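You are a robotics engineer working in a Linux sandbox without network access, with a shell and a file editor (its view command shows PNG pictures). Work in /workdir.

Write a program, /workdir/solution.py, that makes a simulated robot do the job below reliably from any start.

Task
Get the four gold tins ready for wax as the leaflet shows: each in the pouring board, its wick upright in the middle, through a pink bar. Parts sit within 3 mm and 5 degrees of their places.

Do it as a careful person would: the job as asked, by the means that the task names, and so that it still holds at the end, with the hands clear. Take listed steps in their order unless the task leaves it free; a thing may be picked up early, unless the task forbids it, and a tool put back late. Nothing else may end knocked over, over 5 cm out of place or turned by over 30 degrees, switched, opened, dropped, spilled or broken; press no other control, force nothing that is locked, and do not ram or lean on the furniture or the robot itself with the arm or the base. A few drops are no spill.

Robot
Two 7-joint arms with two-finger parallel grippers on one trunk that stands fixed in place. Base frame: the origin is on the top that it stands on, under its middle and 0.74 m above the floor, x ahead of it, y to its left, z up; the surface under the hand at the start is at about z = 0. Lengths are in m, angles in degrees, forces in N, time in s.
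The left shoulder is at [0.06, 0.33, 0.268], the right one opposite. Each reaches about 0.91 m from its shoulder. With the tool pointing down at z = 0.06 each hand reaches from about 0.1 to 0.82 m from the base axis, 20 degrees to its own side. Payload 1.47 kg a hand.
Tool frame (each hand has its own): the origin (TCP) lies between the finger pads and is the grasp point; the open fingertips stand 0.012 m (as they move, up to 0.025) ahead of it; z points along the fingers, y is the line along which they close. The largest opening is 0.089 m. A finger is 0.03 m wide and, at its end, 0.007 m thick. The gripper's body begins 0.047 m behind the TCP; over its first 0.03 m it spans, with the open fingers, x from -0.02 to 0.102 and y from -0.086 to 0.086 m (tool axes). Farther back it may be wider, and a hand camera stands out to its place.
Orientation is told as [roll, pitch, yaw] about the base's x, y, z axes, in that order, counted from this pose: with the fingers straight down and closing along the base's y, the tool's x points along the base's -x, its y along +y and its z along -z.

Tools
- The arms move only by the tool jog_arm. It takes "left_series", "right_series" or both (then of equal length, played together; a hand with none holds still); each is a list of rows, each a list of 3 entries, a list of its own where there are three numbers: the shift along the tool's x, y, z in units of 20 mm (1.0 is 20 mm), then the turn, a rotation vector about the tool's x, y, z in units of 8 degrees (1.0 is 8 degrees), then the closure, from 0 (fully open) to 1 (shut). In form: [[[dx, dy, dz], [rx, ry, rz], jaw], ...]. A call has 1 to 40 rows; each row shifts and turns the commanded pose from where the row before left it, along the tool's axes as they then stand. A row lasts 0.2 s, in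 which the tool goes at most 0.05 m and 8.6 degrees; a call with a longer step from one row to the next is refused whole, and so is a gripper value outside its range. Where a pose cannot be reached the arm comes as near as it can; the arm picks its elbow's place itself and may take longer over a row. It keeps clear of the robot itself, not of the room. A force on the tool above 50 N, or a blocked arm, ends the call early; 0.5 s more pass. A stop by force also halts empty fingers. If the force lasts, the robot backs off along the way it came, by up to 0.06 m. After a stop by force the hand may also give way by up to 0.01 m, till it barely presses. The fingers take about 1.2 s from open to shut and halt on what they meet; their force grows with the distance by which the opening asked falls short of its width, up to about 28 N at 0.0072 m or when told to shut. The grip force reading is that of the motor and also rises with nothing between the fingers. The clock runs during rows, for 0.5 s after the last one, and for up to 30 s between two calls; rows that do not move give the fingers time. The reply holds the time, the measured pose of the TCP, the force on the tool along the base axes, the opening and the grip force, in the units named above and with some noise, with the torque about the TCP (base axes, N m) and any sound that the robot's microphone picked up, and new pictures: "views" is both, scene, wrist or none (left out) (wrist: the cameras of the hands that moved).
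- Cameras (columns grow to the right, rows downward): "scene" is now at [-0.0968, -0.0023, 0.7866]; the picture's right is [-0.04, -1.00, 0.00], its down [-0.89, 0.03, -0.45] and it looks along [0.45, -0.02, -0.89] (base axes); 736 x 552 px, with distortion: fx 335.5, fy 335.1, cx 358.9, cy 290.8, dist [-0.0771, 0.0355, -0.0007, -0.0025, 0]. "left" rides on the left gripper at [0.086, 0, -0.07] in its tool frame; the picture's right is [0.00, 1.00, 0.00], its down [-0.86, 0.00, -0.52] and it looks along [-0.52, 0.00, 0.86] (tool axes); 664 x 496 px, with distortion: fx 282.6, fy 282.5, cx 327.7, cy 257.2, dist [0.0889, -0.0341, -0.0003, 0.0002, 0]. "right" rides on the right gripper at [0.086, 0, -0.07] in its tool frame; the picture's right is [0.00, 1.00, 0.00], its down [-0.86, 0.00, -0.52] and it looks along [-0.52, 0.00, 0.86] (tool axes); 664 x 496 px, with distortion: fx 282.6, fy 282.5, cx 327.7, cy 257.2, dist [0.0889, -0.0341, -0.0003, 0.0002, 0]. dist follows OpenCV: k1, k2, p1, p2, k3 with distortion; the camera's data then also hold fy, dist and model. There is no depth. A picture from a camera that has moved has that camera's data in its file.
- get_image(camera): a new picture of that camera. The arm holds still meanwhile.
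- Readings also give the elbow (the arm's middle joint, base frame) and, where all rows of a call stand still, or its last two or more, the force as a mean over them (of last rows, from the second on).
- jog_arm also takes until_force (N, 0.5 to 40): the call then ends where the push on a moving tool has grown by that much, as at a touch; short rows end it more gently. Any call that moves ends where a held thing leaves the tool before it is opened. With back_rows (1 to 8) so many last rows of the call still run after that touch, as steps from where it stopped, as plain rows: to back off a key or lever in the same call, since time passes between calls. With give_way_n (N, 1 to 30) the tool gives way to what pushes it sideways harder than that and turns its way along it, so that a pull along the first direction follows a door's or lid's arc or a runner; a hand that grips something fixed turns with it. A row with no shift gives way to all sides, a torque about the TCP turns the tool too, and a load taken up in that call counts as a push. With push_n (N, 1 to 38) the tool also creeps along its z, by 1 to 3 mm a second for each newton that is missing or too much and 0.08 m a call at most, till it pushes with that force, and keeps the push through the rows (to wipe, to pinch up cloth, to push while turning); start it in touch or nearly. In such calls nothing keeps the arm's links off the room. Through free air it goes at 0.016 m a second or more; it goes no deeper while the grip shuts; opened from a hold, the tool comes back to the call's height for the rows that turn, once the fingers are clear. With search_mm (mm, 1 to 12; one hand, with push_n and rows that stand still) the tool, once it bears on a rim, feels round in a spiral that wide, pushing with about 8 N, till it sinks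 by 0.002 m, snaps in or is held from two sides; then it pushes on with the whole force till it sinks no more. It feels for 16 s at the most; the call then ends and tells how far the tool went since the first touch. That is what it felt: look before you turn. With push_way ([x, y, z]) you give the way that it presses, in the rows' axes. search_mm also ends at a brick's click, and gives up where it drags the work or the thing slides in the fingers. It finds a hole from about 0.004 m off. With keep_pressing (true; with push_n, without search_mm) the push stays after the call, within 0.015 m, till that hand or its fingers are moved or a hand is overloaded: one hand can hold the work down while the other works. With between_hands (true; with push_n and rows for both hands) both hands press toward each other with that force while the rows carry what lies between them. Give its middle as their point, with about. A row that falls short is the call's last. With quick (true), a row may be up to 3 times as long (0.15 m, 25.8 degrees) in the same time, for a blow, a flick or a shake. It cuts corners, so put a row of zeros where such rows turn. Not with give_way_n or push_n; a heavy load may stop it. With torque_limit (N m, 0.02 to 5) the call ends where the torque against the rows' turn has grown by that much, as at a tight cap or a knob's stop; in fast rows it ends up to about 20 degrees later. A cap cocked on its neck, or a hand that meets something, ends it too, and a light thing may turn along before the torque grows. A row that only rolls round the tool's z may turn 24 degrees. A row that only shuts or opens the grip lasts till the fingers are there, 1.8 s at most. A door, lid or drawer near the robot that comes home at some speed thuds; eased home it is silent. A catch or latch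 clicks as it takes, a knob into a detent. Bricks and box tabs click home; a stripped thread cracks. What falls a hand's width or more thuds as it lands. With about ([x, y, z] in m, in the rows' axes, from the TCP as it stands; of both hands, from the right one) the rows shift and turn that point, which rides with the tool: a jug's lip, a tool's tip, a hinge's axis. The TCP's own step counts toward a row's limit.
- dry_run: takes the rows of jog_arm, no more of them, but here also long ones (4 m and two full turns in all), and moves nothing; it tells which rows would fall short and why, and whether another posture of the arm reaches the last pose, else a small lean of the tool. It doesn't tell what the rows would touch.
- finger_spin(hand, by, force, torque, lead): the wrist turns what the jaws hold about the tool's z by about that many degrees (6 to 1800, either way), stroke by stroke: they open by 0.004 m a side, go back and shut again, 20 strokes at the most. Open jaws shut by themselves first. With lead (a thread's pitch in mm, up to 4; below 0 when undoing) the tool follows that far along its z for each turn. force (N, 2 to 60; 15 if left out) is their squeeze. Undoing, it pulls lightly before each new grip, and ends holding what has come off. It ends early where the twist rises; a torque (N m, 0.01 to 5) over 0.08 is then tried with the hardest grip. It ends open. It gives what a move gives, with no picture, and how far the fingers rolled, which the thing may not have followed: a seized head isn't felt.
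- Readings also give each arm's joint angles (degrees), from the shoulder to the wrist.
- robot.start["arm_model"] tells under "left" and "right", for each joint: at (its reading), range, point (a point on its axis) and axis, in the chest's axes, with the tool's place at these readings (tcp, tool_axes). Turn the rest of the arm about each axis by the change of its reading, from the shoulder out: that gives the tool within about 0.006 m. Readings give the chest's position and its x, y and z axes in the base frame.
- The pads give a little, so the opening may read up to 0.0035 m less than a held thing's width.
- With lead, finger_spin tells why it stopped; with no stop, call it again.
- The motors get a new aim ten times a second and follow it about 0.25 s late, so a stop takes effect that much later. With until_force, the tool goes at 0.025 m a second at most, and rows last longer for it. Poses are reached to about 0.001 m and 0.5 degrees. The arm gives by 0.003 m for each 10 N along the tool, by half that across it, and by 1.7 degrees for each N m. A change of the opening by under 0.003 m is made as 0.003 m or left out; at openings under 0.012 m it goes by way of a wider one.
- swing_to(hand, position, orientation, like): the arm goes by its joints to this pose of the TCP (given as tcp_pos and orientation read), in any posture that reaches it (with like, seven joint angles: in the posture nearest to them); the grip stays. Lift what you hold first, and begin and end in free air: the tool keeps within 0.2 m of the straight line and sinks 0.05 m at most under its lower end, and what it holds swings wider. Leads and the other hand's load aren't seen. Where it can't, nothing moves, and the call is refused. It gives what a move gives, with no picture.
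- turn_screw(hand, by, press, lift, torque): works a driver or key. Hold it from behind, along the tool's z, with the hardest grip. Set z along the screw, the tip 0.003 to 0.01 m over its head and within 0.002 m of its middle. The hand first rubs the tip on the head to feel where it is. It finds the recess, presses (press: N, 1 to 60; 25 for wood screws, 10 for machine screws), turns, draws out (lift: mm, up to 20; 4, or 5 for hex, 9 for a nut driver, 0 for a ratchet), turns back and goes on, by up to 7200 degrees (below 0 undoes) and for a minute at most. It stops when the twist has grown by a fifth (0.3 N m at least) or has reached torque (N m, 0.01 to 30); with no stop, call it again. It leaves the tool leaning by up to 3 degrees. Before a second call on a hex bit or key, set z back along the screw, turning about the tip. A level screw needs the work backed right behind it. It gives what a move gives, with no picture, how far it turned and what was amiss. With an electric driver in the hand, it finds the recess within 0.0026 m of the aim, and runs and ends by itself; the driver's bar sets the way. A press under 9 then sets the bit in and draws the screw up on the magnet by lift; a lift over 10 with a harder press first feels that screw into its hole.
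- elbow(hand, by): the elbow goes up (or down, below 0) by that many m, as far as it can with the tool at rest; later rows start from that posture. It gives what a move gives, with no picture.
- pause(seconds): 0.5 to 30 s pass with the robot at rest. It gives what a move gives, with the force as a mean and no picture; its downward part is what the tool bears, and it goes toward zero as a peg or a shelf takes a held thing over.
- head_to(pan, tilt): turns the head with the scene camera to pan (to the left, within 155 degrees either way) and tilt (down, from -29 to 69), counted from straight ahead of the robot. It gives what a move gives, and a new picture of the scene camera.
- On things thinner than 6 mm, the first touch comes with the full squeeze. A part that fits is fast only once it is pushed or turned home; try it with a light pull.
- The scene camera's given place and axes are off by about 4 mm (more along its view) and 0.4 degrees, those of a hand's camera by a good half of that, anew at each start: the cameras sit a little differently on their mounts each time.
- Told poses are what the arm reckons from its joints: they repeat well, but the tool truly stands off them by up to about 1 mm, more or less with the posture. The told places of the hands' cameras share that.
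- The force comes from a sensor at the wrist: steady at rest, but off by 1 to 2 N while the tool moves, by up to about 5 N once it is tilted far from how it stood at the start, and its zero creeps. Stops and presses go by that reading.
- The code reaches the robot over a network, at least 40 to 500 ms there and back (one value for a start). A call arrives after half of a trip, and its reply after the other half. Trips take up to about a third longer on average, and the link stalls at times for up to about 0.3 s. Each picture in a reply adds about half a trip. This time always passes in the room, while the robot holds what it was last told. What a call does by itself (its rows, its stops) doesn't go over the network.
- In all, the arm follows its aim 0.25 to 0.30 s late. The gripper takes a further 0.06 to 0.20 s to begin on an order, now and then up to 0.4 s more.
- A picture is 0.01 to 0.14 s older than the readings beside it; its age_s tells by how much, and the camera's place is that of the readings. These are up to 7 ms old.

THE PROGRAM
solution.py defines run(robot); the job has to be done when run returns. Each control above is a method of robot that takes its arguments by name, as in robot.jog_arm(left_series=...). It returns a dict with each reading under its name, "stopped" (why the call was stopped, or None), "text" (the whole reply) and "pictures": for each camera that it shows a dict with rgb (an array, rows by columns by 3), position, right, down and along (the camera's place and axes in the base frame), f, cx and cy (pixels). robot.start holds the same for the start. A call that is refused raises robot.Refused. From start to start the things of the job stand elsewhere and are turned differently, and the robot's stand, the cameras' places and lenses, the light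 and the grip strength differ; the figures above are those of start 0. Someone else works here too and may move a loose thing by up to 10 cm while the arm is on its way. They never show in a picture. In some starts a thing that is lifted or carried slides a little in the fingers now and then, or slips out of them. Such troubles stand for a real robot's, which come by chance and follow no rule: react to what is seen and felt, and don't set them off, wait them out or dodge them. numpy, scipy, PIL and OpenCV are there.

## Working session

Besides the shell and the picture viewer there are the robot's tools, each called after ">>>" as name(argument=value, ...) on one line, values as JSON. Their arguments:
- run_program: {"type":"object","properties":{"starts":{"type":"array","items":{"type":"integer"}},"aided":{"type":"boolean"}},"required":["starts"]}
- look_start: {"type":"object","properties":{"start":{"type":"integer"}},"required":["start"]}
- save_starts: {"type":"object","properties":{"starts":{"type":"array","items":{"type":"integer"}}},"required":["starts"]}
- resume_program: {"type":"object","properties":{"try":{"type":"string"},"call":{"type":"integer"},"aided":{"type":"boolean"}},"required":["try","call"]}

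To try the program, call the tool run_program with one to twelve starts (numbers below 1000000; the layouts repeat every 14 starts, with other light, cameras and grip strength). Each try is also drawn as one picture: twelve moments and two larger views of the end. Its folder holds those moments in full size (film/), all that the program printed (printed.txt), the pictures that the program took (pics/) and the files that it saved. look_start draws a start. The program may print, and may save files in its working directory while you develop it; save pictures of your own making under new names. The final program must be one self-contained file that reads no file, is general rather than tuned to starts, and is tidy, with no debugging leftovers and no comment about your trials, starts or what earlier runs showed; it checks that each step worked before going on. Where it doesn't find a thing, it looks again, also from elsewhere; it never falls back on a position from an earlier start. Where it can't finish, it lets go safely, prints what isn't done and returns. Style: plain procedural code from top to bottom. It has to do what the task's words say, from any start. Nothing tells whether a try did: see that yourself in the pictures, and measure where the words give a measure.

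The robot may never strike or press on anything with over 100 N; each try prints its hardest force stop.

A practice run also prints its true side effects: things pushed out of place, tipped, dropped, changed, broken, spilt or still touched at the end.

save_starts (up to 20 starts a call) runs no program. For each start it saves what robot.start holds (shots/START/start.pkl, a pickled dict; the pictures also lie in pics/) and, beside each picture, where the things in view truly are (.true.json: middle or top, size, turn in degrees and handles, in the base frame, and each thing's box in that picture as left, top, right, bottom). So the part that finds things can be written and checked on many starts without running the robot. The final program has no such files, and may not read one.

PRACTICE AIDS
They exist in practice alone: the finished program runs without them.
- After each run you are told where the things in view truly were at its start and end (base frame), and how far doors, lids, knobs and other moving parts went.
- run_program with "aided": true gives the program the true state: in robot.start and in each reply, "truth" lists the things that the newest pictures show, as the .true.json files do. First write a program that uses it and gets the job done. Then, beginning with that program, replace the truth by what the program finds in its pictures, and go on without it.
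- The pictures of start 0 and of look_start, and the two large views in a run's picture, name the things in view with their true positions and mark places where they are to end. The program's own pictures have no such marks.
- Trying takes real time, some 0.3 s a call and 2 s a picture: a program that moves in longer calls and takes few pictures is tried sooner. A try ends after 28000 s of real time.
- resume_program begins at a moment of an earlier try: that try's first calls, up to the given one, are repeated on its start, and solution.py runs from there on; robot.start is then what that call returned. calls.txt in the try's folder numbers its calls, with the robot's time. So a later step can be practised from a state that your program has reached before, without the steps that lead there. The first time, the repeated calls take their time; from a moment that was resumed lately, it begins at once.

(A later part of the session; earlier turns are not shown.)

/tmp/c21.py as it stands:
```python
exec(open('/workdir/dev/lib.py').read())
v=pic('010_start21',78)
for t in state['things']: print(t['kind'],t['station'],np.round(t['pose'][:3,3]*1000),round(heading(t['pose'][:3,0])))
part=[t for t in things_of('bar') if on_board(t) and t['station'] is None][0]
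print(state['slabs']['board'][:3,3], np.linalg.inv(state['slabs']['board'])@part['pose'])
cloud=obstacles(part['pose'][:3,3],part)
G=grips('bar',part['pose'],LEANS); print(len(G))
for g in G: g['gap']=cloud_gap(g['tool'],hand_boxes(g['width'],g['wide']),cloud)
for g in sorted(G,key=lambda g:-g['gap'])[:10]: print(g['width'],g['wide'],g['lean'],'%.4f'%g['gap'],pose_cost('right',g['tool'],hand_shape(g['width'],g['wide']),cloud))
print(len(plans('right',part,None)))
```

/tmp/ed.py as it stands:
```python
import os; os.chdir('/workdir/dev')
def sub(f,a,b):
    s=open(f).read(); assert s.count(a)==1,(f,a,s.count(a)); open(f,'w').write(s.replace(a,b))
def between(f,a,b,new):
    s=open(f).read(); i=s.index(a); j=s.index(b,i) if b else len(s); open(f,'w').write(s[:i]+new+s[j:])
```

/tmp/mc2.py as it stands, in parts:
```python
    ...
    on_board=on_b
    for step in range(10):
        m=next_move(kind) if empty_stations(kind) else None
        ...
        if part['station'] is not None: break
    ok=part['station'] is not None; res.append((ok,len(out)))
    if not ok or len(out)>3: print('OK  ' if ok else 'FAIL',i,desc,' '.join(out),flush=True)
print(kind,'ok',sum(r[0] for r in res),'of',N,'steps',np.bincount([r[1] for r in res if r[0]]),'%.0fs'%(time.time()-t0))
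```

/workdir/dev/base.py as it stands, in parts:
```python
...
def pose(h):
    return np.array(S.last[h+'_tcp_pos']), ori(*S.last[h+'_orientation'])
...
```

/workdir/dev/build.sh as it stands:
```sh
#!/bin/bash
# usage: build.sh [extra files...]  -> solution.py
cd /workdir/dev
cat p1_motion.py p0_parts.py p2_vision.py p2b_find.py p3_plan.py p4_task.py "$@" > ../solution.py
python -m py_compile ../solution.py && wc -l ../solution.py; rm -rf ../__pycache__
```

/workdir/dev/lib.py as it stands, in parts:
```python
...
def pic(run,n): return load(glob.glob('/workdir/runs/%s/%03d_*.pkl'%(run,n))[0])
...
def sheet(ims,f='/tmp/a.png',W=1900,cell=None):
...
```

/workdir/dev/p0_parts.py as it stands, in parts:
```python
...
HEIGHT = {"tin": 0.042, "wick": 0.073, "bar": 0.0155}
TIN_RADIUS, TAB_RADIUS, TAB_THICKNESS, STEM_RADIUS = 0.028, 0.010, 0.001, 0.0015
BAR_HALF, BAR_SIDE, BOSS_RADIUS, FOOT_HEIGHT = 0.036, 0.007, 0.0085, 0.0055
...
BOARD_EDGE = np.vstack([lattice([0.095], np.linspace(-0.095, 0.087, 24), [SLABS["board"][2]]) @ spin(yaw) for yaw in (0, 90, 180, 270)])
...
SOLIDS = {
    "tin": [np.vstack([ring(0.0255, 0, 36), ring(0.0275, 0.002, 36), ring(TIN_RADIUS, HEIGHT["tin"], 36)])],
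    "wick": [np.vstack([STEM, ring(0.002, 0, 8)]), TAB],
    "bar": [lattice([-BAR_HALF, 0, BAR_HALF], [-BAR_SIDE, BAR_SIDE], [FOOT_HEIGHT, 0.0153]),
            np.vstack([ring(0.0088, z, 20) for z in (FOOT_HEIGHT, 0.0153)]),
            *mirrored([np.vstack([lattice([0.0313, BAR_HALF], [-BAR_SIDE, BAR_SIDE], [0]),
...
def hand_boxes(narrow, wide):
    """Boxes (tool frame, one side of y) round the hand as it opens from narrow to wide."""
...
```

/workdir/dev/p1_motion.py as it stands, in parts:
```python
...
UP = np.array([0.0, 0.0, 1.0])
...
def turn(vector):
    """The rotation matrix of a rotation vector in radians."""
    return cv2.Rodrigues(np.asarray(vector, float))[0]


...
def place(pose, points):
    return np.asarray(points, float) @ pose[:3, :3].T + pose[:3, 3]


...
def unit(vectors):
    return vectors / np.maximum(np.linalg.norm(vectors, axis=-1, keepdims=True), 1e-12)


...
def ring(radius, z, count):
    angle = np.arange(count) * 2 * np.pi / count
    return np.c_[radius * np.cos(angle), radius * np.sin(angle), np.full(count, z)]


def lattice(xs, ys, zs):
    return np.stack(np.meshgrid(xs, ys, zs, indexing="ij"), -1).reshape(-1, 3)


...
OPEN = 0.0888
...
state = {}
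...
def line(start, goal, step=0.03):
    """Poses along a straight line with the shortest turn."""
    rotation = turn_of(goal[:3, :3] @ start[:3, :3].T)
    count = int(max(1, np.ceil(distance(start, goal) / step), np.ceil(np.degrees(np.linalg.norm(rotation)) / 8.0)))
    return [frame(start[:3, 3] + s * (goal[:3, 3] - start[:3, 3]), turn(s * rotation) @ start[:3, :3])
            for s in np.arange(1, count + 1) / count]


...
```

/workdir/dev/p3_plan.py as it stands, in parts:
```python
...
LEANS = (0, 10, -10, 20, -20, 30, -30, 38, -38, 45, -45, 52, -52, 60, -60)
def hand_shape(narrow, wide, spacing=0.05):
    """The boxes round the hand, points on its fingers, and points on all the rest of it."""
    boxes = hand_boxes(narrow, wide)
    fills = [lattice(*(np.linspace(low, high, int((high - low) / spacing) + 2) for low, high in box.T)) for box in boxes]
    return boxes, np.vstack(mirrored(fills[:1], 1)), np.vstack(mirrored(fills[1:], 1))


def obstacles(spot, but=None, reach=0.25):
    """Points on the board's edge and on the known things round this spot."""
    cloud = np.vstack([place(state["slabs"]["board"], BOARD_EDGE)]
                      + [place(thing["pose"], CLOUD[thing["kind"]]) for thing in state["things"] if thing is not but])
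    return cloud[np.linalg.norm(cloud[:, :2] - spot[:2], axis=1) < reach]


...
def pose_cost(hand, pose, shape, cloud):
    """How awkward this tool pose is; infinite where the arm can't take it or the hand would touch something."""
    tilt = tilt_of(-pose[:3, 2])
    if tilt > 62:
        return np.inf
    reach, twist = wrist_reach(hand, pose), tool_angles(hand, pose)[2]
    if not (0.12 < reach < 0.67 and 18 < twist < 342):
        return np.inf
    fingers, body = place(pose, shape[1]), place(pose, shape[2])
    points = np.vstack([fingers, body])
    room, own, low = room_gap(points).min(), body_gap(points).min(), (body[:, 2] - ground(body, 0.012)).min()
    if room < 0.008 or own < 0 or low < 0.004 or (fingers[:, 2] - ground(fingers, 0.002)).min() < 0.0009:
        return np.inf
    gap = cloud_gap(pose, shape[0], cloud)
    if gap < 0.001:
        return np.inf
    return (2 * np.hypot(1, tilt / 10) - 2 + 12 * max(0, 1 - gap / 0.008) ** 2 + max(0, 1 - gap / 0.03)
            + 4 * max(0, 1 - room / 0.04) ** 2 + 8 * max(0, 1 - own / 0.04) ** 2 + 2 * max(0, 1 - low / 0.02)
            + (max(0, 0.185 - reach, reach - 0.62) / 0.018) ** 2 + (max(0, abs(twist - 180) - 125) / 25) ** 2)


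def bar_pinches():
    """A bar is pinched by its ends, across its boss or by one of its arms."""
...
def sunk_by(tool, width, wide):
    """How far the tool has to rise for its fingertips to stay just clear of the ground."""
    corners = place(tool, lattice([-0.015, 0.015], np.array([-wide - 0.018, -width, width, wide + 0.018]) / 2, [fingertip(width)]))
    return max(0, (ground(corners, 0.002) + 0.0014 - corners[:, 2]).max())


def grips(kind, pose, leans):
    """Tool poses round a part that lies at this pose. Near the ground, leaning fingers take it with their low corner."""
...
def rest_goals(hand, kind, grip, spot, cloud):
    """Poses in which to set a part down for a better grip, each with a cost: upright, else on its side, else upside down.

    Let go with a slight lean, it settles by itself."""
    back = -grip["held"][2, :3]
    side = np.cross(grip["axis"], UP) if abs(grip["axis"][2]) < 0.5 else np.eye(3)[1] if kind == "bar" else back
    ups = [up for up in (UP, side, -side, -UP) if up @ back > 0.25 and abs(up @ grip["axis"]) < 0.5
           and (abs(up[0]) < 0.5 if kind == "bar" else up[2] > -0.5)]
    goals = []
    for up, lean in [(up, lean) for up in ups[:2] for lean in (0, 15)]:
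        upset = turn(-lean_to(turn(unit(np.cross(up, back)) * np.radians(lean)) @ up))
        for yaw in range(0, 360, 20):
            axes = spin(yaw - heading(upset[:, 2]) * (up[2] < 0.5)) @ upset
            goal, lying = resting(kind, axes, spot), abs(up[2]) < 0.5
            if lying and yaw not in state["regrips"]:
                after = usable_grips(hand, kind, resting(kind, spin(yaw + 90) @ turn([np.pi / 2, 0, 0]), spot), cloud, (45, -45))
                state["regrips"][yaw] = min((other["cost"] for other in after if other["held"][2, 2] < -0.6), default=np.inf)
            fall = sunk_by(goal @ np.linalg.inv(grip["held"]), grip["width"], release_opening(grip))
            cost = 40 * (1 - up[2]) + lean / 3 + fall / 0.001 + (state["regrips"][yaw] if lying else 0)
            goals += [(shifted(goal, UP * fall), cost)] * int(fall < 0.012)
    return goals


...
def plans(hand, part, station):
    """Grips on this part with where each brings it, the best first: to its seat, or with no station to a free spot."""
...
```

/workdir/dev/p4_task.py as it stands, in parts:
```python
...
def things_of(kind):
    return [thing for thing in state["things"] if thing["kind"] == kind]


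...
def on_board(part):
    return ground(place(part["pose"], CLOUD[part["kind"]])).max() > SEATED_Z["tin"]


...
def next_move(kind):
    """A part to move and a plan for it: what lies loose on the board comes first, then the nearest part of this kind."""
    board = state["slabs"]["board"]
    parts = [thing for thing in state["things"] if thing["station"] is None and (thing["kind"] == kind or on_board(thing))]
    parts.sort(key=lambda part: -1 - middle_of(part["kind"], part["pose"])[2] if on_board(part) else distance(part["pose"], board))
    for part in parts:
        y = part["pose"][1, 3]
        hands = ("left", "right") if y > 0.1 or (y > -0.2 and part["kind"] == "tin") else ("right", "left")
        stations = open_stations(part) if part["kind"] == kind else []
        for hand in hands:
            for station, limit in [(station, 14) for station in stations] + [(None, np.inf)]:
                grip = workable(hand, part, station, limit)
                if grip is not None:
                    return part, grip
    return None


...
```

```bash
cd /workdir/dev; cp p3_plan.py /tmp/p3_old.py; python - <<'E'
exec(open('/tmp/ed.py').read())
between('p3_plan.py','def bar_pinches():','def sunk_by(','''def bar_pinches():
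    """A bar is pinched by its ends, across its boss or by one of its arms."""
    middle, body = UP * HEIGHT["bar"] / 2, np.linspace(FOOT_HEIGHT, HEIGHT["bar"], 10)
    end = lattice([0], np.linspace(-BAR_SIDE, BAR_SIDE, 5), np.linspace(0.001, HEIGHT["bar"] - 0.001, 5))
    found = [(axis, 2 * BAR_HALF, wide, middle, 0.004, aside, end, cost + 500 * abs(aside))
             for axis in ring(1, 0, 4)[::2] for aside in (0, 0.011, -0.011) for wide, cost in ((OPEN, 0), (0.080, 4))]
    found += [(axis, 2 * BOSS_RADIUS, 0.032, middle, 0.0, 0, lattice([0], [0], body), 2) for axis in ring(1, 0, 4)[1::2]]
    for x in (-0.040, -0.026, 0.026, 0.040):
        arm = middle + lattice(np.sign(x) * np.linspace(0.024, BAR_HALF, 5), *[np.linspace(-0.005, 0.005, 3)] * 2)
        found += [(axis, 2 * BAR_SIDE, 0.022, middle + [x, 0, 0], 0.004, 0, arm, 9) for axis in (*ring(1, 0, 4)[1::2], UP, -UP)]
    return found


def pinches(kind, pose):
    """Ways to pinch a part: closing axis, width, opening, aim point, reach past and beside it, where the pads bear, cost."""
    if kind == "bar":
        return bar_pinches()
    standing = abs(pose[2, 2]) > 0.5
    axes = ring(1, 0, 24) if abs(pose[2, 2]) > 0.94 else unit(np.cross([UP, -UP], pose[2, :3]))
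    if kind == "tin":
        width, openings, past, span = 2 * TIN_RADIUS, (0.078, 0.066), 0.014, 0.009
        heights = [0.021 if not standing else 0.033 if pose[2, 2] > 0 else 0.009]
    else:
        width, openings, past, span = 2 * STEM_RADIUS, (0.022, 0.013) + (0.008,) * (not standing), 0.011, 0.008
        heights = [0.062] if standing else [0.019, 0.030, 0.041, 0.052, 0.063, 0.074]
    found = [(axis, width, wide, UP * z, past, 0, lattice([0], [0], min(z, 0.065) + np.linspace(-span, span, 12)), 3 * rank)
             for axis in axes for z in heights for rank, wide in enumerate(openings)]
    if kind == "wick" and not standing:
        found += [(axis, TAB_THICKNESS, 0.010, UP * 0, -0.004, aside, ring(0.009, 0, 24), 4 + 300 * abs(aside))
                  for axis in (UP, -UP) for aside in (0, 0.008, -0.008)]
    return found


''')
E
cat > /tmp/fail.py <<'E'
# draw failed MC cases from above
import re,sys
src=open('/tmp/mc2.py').read()
src=src.replace("    ok=part['station'] is not None;","""    if part['station'] is None:
        im=np.full((400,400,3),255,np.uint8); px=lambda p:((p[...,:2]-state['slabs']['board'][:2,3])*[-1,-1]*1600+200).round().astype(int)[...,::-1]
        cv2.polylines(im,[px(place(state['slabs']['board'],BOARD_EDGE)).copy()],True,(0,0,0))
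        for t in state['things']:
            for so in SOLIDS[t['kind']]: cv2.polylines(im,[cv2.convexHull(px(place(t['pose'],so)).astype(np.int32).copy())],True,(255,0,0) if t is part else (0,0,200))
        cv2.line(im,*[tuple(q) for q in px(place(state['leaflet'],[[0,-.2,0],[0,.2,0]])).tolist()],(0,150,0))
        cv2.putText(im,str(i),(5,20),0,.6,(0,0,0)); IMS.append(im[::-1,::-1])
    ok=part['station'] is not None;""")
IMS=[]
exec(src)
if IMS: sheet(IMS,'/tmp/f_%s.png'%kind,W=1700)
E
(timeout 500 python /tmp/fail.py bar 40 > /tmp/m1.txt &  timeout 500 python /tmp/fail.py wick 30 > /tmp/m2.txt; wait); cat /tmp/m1.txt /tmp/m2.txt | grep -v '^OK'; python -c "
import cv2,numpy as np
a,b=cv2.imread('/tmp/f_bar.png'),cv2.imread('/tmp/f_wick.png'); W=max(a.shape[1],b.shape[1])
p=lambda i:np.pad(i,((0,0),(0,W-i.shape[1]),(0,0)))
cv2.imwrite('/tmp/a.png',np.vstack([p(a),p(b)]))"
```

```text
FAIL 0 11 n2 [ 14. -27.  31.] yaw -146 tilt  90 
FAIL 6 10 n3 [83.  8. 31.] yaw   62 tilt  90 
FAIL 14 11 n1 [18. 17. 31.] yaw  123 tilt  90 
FAIL 22  0 n0 [ -8. -41.  31.] yaw  -63 tilt  90 
FAIL 34  2 n1 [ 8. -9. 31.] yaw   20 tilt  90 
FAIL 38  3 n0 [-13.  77.  31.] yaw   -6 tilt  90 
FAIL 39  0 n2 [43.  1. 30.] yaw  -39 tilt 180 
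bar ok 33 of 40 steps [ 0  5 16  9  3] 68s
FAIL 7  7 n1 [-29. -23.  28.] yaw  148 tilt  97 
FAIL 13  5 n2 [-26.  26.  28.] yaw -130 tilt  97 
FAIL 25  0 n1 [-23.  67.  28.] yaw  138 tilt  97 
wick ok 27 of 30 steps [ 0  0  8 19] 151s
```

View /tmp/a.png

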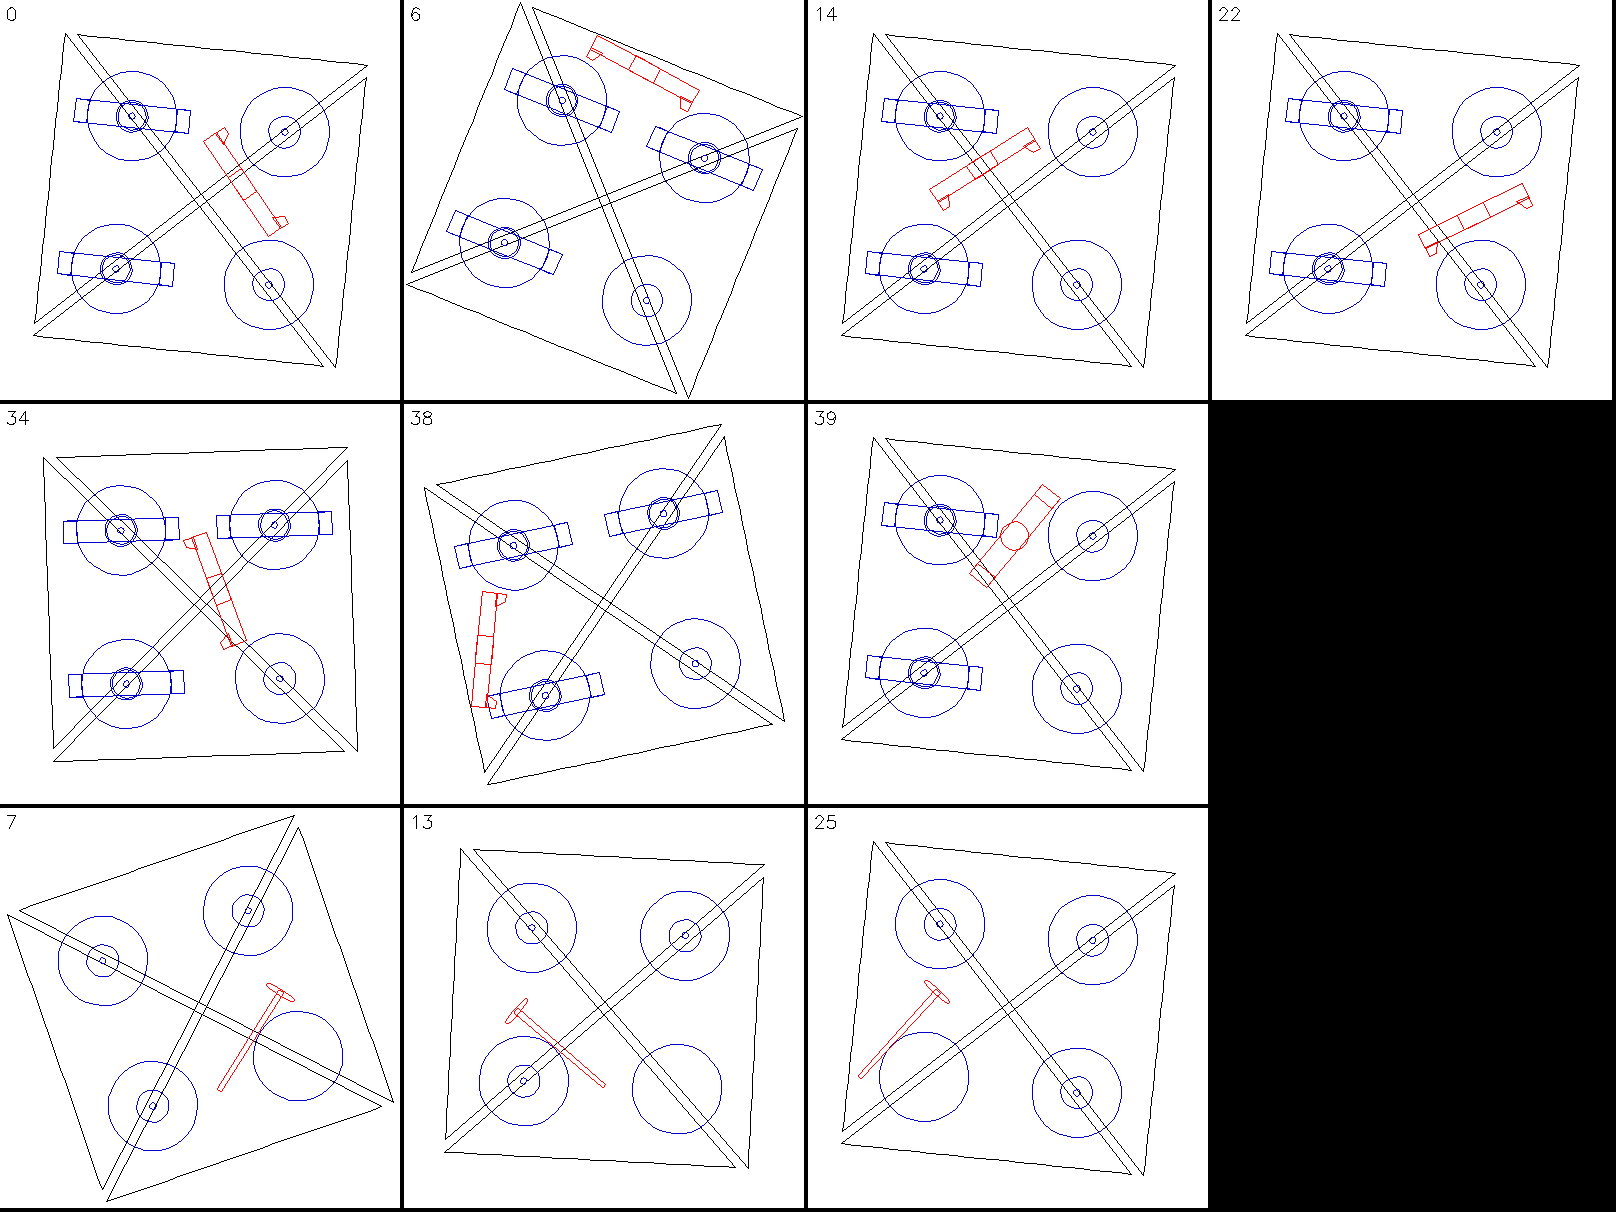

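```bash
cd /workdir/dev; python - <<'E'
exec(open('/tmp/ed.py').read())
between('p3_plan.py','def bar_pinches():','def pinches(','''def bar_pinches():
    """A bar is pinched by its ends, across its boss, by one of its arms or, where room is short, from corner to corner."""
    middle, body = UP * HEIGHT["bar"] / 2, np.linspace(FOOT_HEIGHT, HEIGHT["bar"], 10)
    end = lattice([0], np.linspace(-BAR_SIDE, BAR_SIDE, 5), np.linspace(0.001, HEIGHT["bar"] - 0.001, 5))
    lengthwise, crosswise = ring(1, 0, 4)[::2], ring(1, 0, 4)[1::2]
    found = [(axis, 2 * BAR_HALF, wide, middle, 0.004, aside, end, cost + 500 * abs(aside))
             for axis in lengthwise for aside in (0, 0.011, -0.011) for wide, cost in ((OPEN, 0), (0.080, 4))]
    found += [(axis, 2 * BOSS_RADIUS, 0.032, middle, 0.0, 0, lattice([0], [0], body), 2) for axis in crosswise]
    for x in (-0.044, -0.036, -0.026, 0.026, 0.036, 0.044):
        arm = middle + lattice(np.sign(x) * np.linspace(0.024, BAR_HALF, 5), *[np.linspace(-0.005, 0.005, 3)] * 2)
        found += [(axis, 2 * BAR_SIDE, 0.021, middle + [x, 0, 0], 0.004, 0, arm, 9) for axis in (*crosswise, UP, -UP)]
    skews = [turn(np.radians(skew) * about) for skew in (-22, -12, 12, 22) for about in np.eye(3)[1:]]
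    return found + [(skew @ axis, 2 * BAR_HALF, 0.080, middle, 0.004, 0, end, 20) for axis in lengthwise for skew in skews]


''')
sub('p3_plan.py','[0.019, 0.030, 0.041, 0.052, 0.063, 0.074]','[0.019, 0.030, 0.041, 0.052, 0.063, 0.072, 0.081]')
sub('p3_plan.py','''    side = np.cross(grip["axis"], UP) if abs(grip["axis"][2]) < 0.5 else np.eye(3)[1] if kind == "bar" else back
    ups = [up for up in (UP, side, -side, -UP) if up @ back > 0.25 and abs(up @ grip["axis"]) < 0.5
           and (abs(up[0]) < 0.5 if kind == "bar" else up[2] > -0.5)]
''','''    side = np.eye(3)[1] if kind == "bar" else np.cross(grip["axis"], UP) if abs(grip["axis"][2]) < 0.5 else back
    ups = [up for up in (UP, side, -side, -UP)[:4 if kind == "bar" else 3] if up @ back > 0.25 and abs(up @ grip["axis"]) < 0.5]
''')
E
(timeout 500 python /tmp/fail.py bar 60 > /tmp/m1.txt &  timeout 500 python /tmp/fail.py wick 30 > /tmp/m2.txt; wait); cat /tmp/m1.txt /tmp/m2.txt | grep -v '^OK'
```

```text
FAIL 0 11 n2 [ 14. -27.  31.] yaw -146 tilt  90 
FAIL 6 10 n3 [83.  8. 31.] yaw   62 tilt  90 
FAIL 14 11 n1 [18. 17. 31.] yaw  123 tilt  90 
FAIL 34  2 n1 [ 8. -9. 31.] yaw   20 tilt  90 
FAIL 38  3 n0 [-13.  77.  31.] yaw   -6 tilt  90 
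FAIL 44  0 n1 [-0. -0. 31.] yaw  -65 tilt  90 
FAIL 56  5 n3 [ 11. -16.  30.] yaw   43 tilt   0 
FAIL 58  4 n1 [10. 19. 31.] yaw  -49 tilt  90 
FAIL 59  7 n3 [ 9. 15. 31.] yaw  144 tilt  90 
bar ok 51 of 60 steps [ 0  7 22 16  6] 170s
FAIL 7  7 n1 [-29. -23.  28.] yaw  148 tilt  97 
FAIL 13  5 n2 [-26.  26.  28.] yaw -130 tilt  97 
FAIL 25  0 n1 [-23.  67.  28.] yaw  138 tilt  97 
wick ok 27 of 30 steps [ 0  0  8 19] 156s
```

```bash
cd /workdir/dev; cat > /tmp/why.py <<'E'
src=open('/tmp/mc2.py').read()
want=list(map(int,sys.argv[4:])) if 'sys' in dir() else None
import sys; want=list(map(int,sys.argv[4:]))
src=src.replace("    for step in range(10):","""    if i not in want: continue
    cloud=obstacles(pose[:3,3],part); G=grips(kind,pose,LEANS); out=[]
    for g in G:
        b=hand_boxes(g['width'],g['wide']); local=(cloud-g['tool'][:3,3])@g['tool'][:3,:3]; local[:,1]=np.abs(local[:,1])
        sd=np.maximum(b[:,None,0]-local,local-b[:,None,1]); d=np.where(sd.max(-1)>0,np.linalg.norm(np.maximum(sd,0),axis=-1),sd.max(-1)).min(1)
        out.append((d.min(),d,g))
    print(i,desc)
    for m,d,g in sorted(out,key=lambda o:-o[0])[:6:2]: print('   ',g['width'],g['wide'],g['lean'],np.round(g['axis'],1),np.round(d*1000,1),'%.1f'%pose_cost('right',g['tool'],hand_shape(g['width'],g['wide']),cloud[:0]))
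    continue
    for step in range(10):""").replace("print(kind,'ok'","0 and print(kind,'ok'")
exec(src)
E
python /tmp/why.py bar 60 0 0 6 14 34 38 44 56 58 59;python /tmp/why.py wick 30 0 7 13 25
```

```text
0 11 n2 [ 14. -27.  31.] yaw -146 tilt  90
    0.072 0.08 52 [-1.   0.   0.2] [ -1.8   3.7   6.3  -1.7  35.7 104.7  52.9  29.7] 8.6
    0.072 0.08 0 [-0.9  0.   0.4] [ -1.9   4.8  -1.9  17.7  40.7 115.7  24.2  43.6] 0.0
    0.072 0.08 10 [-0.9  0.   0.4] [ -1.9   2.3  -1.9   6.8  34.7 109.7  33.4  57.2] 0.8
6 10 n3 [83.  8. 31.] yaw   62 tilt  90
    0.072 0.08 10 [1. 0. 0.] [ -0.1  15.2  26.9  29.1  47.8 122.   28.6  48.8] 1.0
    0.072 0.0888 10 [1. 0. 0.] [ -0.1  15.2  26.7  29.1  47.8 122.   28.6  48.8] 1.0
    0.072 0.08 0 [1. 0. 0.] [ -0.3  12.4  19.2  18.9  41.3 115.7  30.2  43.1] 0.0
14 11 n1 [18. 17. 31.] yaw  123 tilt  90
    0.072 0.08 0 [1. 0. 0.] [ -1.7   8.    8.   10.2  40.7 115.7   7.7  33.5] inf
    0.072 0.08 -10 [-1.  0.  0.] [ -1.7   9.6  17.1  -0.7  35.1 110.1  31.3  26.6] 0.8
    0.014 0.021 -10 [0. 0. 1.] [ -2.3   7.8   9.    7.9  41.8 116.8  40.4  41.2] 0.8
34  2 n1 [ 8. -9. 31.] yaw   20 tilt  90
    0.014 0.021 30 [0. 0. 1.] [ 0.7  7.8  8.4 20.4 17.6 88.  51.9 64.9] 4.6
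    0.014 0.021 20 [-0. -0. -1.] [ -0.7   7.3   9.3   7.3  30.2 100.2  35.9  57.7] inf
    0.014 0.021 -20 [-0. -0. -1.] [ 1.4  8.6 -0.7 14.6 34.1 98.2  5.4 17.6] inf
38  3 n0 [-13.  77.  31.] yaw   -6 tilt  90
    0.014 0.021 -20 [0. 0. 1.] [ -0.1   7.2   8.4   6.4  35.3 110.3  29.3  40.8] 2.5
    0.014 0.021 -10 [0. 0. 1.] [ -0.7  10.8  20.   18.   39.8 114.8  38.1  43.7] 0.8
    0.072 0.08 -60 [1.  0.  0.2] [ -1.9  25.6  38.   48.8  86.4 161.5  72.2  80.6] inf
44  0 n1 [-0. -0. 31.] yaw  -65 tilt  90
    0.014 0.021 20 [0. 0. 1.] [-0.6  4.9  0.1 13.4 34.2 98.1 35.5 57.3] 2.5
    0.014 0.021 -20 [0. 0. 1.] [-1.1  4.4 -0.9 14.4 34.5 98.1  1.8 14.9] 2.5
    0.014 0.021 30 [0. 0. 1.] [-1.1  3.3 -0.9 13.4 17.6 87.9 46.3 69.4] 4.3
56  5 n3 [ 11. -16.  30.] yaw   43 tilt   0
    0.014 0.021 0 [0. 1. 0.] [ -1.4   3.8   2.9   8.8  46.7 121.7  15.1  39.4] inf
    0.014 0.021 10 [0. 1. 0.] [ -1.4   0.   12.2  13.   39.9 114.9  31.1  56. ] inf
    0.014 0.021 20 [0. 1. 0.] [ -2.   -1.7   7.2   5.2  35.7 110.7  49.6  64. ] inf
58  4 n1 [10. 19. 31.] yaw  -49 tilt  90
    0.014 0.021 0 [0. 0. 1.] [ -0.2   4.8   4.   10.   47.8 122.8  24.3  38.6] 0.0
    0.014 0.021 -10 [0. 0. 1.] [ -0.2   3.9  13.4  16.9  40.  115.   31.   31. ] 0.8
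    0.072 0.08 10 [0.9 0.  0.4] [ -1.    7.8   5.2  13.5  33.5 104.7  22.   40.6] 0.8
59  7 n3 [ 9. 15. 31.] yaw  144 tilt  90
    0.014 0.021 10 [0. 0. 1.] [  2.4   1.3   0.3   5.3  43.3 111.9  26.6  47. ] 0.8
    0.014 0.021 0 [0. 0. 1.] [ -0.4   4.8  10.9  13.2  47.8 122.8  25.5  37.8] 0.0
    0.072 0.08 0 [ 0.9  0.  -0.4] [ -2.5   4.8   4.4  18.5  41.  115.7  33.2  49.1] inf
7  7 n1 [-29. -23.  28.] yaw  148 tilt  97
    0.001 0.01 10 [0. 0. 1.] [  0.1  19.3  25.6  44.1  56.2 115.4  66.6  82.2] inf
    0.003 0.008 0 [-0. -1.  0.] [ -0.2  11.4  25.4  40.9  68.5 131.7  46.1  68.9] 0.0
    0.001 0.01 0 [0. 0. 1.] [ -0.6  19.9  30.8  47.5  76.7 135.8  56.3  80. ] inf
13  5 n2 [-26.  26.  28.] yaw -130 tilt  97
    0.001 0.01 0 [0. 0. 1.] [  0.6  17.8  18.4  22.3  53.  128.   45.1  56.5] 0.4
    0.003 0.008 10 [-0. -1.  0.] [  0.2   9.7   9.7   8.   40.3 112.2  59.3  71.2] inf
    0.001 0.01 -20 [0. 0. 1.] [  0.    4.8   4.8   9.8  47.4 122.4  19.   44.8] 2.7
25  0 n1 [-23.  67.  28.] yaw  138 tilt  97
    0.001 0.01 0 [0. 0. 1.] [  0.8  15.9  16.7  26.   60.5 135.5  56.6  80. ] inf
    0.001 0.01 -10 [0. 0. 1.] [  0.8  16.6  24.7  35.5  66.2 141.   36.6  61.5] inf
    0.001 0.01 30 [-0. -0. -1.] [  0.8   2.3  10.2  24.3  51.5 114.4  56.   78.1] 13.5
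```

```bash
cd /workdir/dev; python - <<'E'
exec(open('/tmp/ed.py').read())
sub('p3_plan.py','''    if gap < 0.001:''','''    if gap < 0.0001:''')
sub('p4_task.py','''        for hand in hands:
            for station''','''        for hand in hands[:1 if abs(y) > 0.25 else 2]:
            for station''')
E
python /tmp/c21.py | tail -12; python - <<'E'
exec(open('/workdir/dev/lib.py').read())
v=pic('010_start21',78)
part=[t for t in things_of('bar') if on_board(t) and t['station'] is None][0]
t=time.time()
for g in plans('right',part,None)[:5]: print(g['width'],g['wide'],g['lean'],g['axis'],g['cost'],g['put cost'])
print(time.time()-t)
E
(timeout 500 python /tmp/fail.py bar 60 > /tmp/m1.txt &  timeout 500 python /tmp/plan.py 0 1 2 3 4 5 6 7 8 9 10 11 12 13 > /tmp/m2.txt; wait); cat /tmp/m1.txt /tmp/m2.txt | grep -v '^OK'
```

```text
642
0.072 0.08 10 0.0081 inf
0.072 0.08 -10 0.0081 1.5646398439517597
0.072 0.08 0 0.0077 0.7725103115946748
0.072 0.08 0 0.0077 inf
0.072 0.08 -10 0.0074 inf
0.072 0.08 10 0.0074 1.6842348405063412
0.072 0.08 20 0.0073 inf
0.072 0.08 -20 0.0073 3.329575034055323
0.072 0.08 -20 0.0054 inf
0.072 0.08 20 0.0054 9.140064853473795
12
0.072 0.08 0 [-0.93 -0.37  0.  ] 101.94671266771948 80.12111806824501
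0.072 0.08 0 [-0.98 -0.21  0.  ] 103.41872810994175 80.12814870654393
0.072 0.08 10 [-0.93 -0.37  0.  ] 104.08864218248186 80.6741605359
0.072 0.08 -10 [-0.93 -0.37  0.  ] 104.39064608041127 81.30630836248676
0.072 0.08 -20 [-0.93 -0.37  0.  ] 108.26089389260083 83.07744033411298
0.954524040222168
FAIL 0 11 n2 [ 14. -27.  31.] yaw -146 tilt  90 
FAIL 6 10 n3 [83.  8. 31.] yaw   62 tilt  90 
FAIL 14 11 n1 [18. 17. 31.] yaw  123 tilt  90 
FAIL 38  3 n0 [-13.  77.  31.] yaw   -6 tilt  90 
FAIL 44  0 n1 [-0. -0. 31.] yaw  -65 tilt  90 
FAIL 56  5 n3 [ 11. -16.  30.] yaw   43 tilt   0 
FAIL 58  4 n1 [10. 19. 31.] yaw  -49 tilt  90 
bar ok 53 of 60 steps [ 0  7 23 17  6] 166s
0 Lt2:2/1(0,0) Lt3:4/1(10,10) Lt0:6/1(10,10) Lt1:1/1(0,0) Rw0:1/1(0,0) Rw1:3/1(10,10) Rw2:1/1(0,0) Rw3:7/3(20,20) Rb0:12/7(0,0b) Rb1:3/1(0,0) Rb2:5/2(10,10) 5s
1 Lt2:1/1(0,0) Lt3:5/1(10,10) Lt0:1/1(0,0) Rw0:3/1(10,10) Rw1:1/1(0,0) Rw2:7/3(20,20) Rw3:1/1(0,0) Rb0:13/3(20,20) Rb1:4/1(0,0) Rb2:6/2(10,10) Rb3:3/1(0,0) 5s
2 Lt2:1/1(0,0) Lt3:2/1(10,10) Lt0:3/2(10,10) Lt1:1/1(0,0) Rw0:1/1(0,0) Rw1:1/1(0,0) Rw2:4/1(10,10) Rw3:1/1(0,0) Rb0:16/4(20,20) Rb1:3/1(0,0) Rb2:3/1(0,0) Rb3:3/1(0,0) 5s
3 Lt2:1/1(0,0) Lt3:3/2(10,10) Lt0:1/1(0,0) Lt1:3/2(10,10) Rw0:1/1(0,0) Rw1:1/1(0,0) Rw2:3/1(10,10) Rw3:1/1(0,0) Rb0:3/1(0,0) Rb1:3/1(0,0) Rb2:3/1(0,0) Rb3:12/6(20,20) 5s
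4 Lt2:1/1(0,0) Lt3:2/1(0,0) Lt0:1/1(0,0) Lt1:3/1(10,10) Rw0:1/1(0,0) Rw1:1/1(0,0) Rw2:1/1(0,0) Rw3:4/1(10,10) Rb0:3/1(0,0) Rb1:3/1(0,0) Rb2:16/5(20,20) Rb3:9/3(20,20) 5s
5 Lt2:1/1(0,0) Lt3:1/1(0,0) Lt0:2/2(10,10) Lt1:1/1(0,0) Rw0:1/1(0,0) Rw1:1/1(0,0) Rw2:3/1(10,10) Rw3:1/1(0,0) Rb0:10/4(20,20) Rb1:3/1(0,0) Rb2:3/1(0,0) Rb3:3/1(0,0) 5s
6 Lt2:1/1(0,0) Lt3:3/1(10,10) Lt0:1/1(0,0) Lt1:3/2(10,10) Rw0:1/1(0,0) Rw1:1/1(0,0) Rw2:1/1(0,0) Rw3:3/1(10,10) Rb0:5/2(10,10) Rb1:3/1(0,0) Rb2:12/6(30,30) Rb3:2/1(0,0) 5s
7 Lt2:3/2(10,10) Lt3:1/1(0,0) Lt0:1/1(0,0) Lt1:10/6(30,30) Rw0:1/1(0,0) Rw2:3/1(10,10) Rw1:1/1(0,0) Rw3:7/3(20,20) Rb0:18/9(30,30b) Rb2:3/1(0,0) Rb1:4/1(0,0) 5s
8 Lt2:2/2(10,10) Lt3:1/1(0,0) Lt0:1/1(0,0) Lt1:3/2(10,10) Rw0:1/1(0,0) Rw1:1/1(0,0) Rw2:1/1(0,0) Rw3:3/1(10,10) Rb0:7/1(0,0) Rb1:4/1(0,0) Rb2:4/1(0,0) Rb3:19/6(20,20) 5s
9 Lt2:2/2(10,10) Lt3:1/1(0,0) Lt0:1/1(0,0) Lt1:3/2(10,10) Rw0:1/1(0,0) Rw1:1/1(0,0) Rw2:3/1(10,10) Rw3:1/1(0,0) Rb0:13/3(20,20) Rb1:4/1(0,0) Rb2:3/1(0,0) Rb3:5/1(0,0) 5s
10 Lt2:1/1(0,0) Lt0:3/1(10,10) Lt3:1/1(0,0) Lt1:3/1(10,10) Rw0:1/1(0,0) Rw1:1/1(0,0) Rw2:3/1(10,10) Rw3:1/1(0,0) Rb0:17/5(30,30) Rb1:3/1(0,0) Rb2:3/1(0,0) Rb3:3/1(0,0) 5s
11 Lt2:3/2(10,10) Lt3:1/1(0,0) Lt0:1/1(0,0) Lt1:6/3(20,20) Rw0:3/1(10,10) Rw1:1/1(0,0) Rw2:7/3(20,20) Rw3:1/1(0,0) Rb0:5/2(10,10) Rb1:3/1(0,0) Rb2:4/1(0,0) 5s
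12 Lt2:1/1(0,0) Lt3:3/2(10,10) Lt0:2/2(10,10) Lt1:1/1(0,0) Rw0:1/1(0,0) Rw1:1/1(0,0) Rw2:1/1(0,0) Rw3:3/1(10,10) Rb0:3/1(0,0) Rb1:4/1(0,0) Rb2:28/11(38,38b) Rb3:22/8(60,30) 5s
13 Lt2:4/2(10,10) Lt3:1/1(0,0) Lt0:1/1(0,0) Lt1:9/3(20,20) Rw0:1/1(0,0) Rw1:3/1(10,10) Rw2:1/1(0,0) Rw3:7/3(20,20) Rb0:14/7(0,0b) Rb1:3/1(0,0) Rb2:5/2(10,10) Rb3:11/4(20,20) 4s
```

```bash
cd /workdir/dev; ./build.sh wrap.py
```

```text
1509 ../solution.py
```

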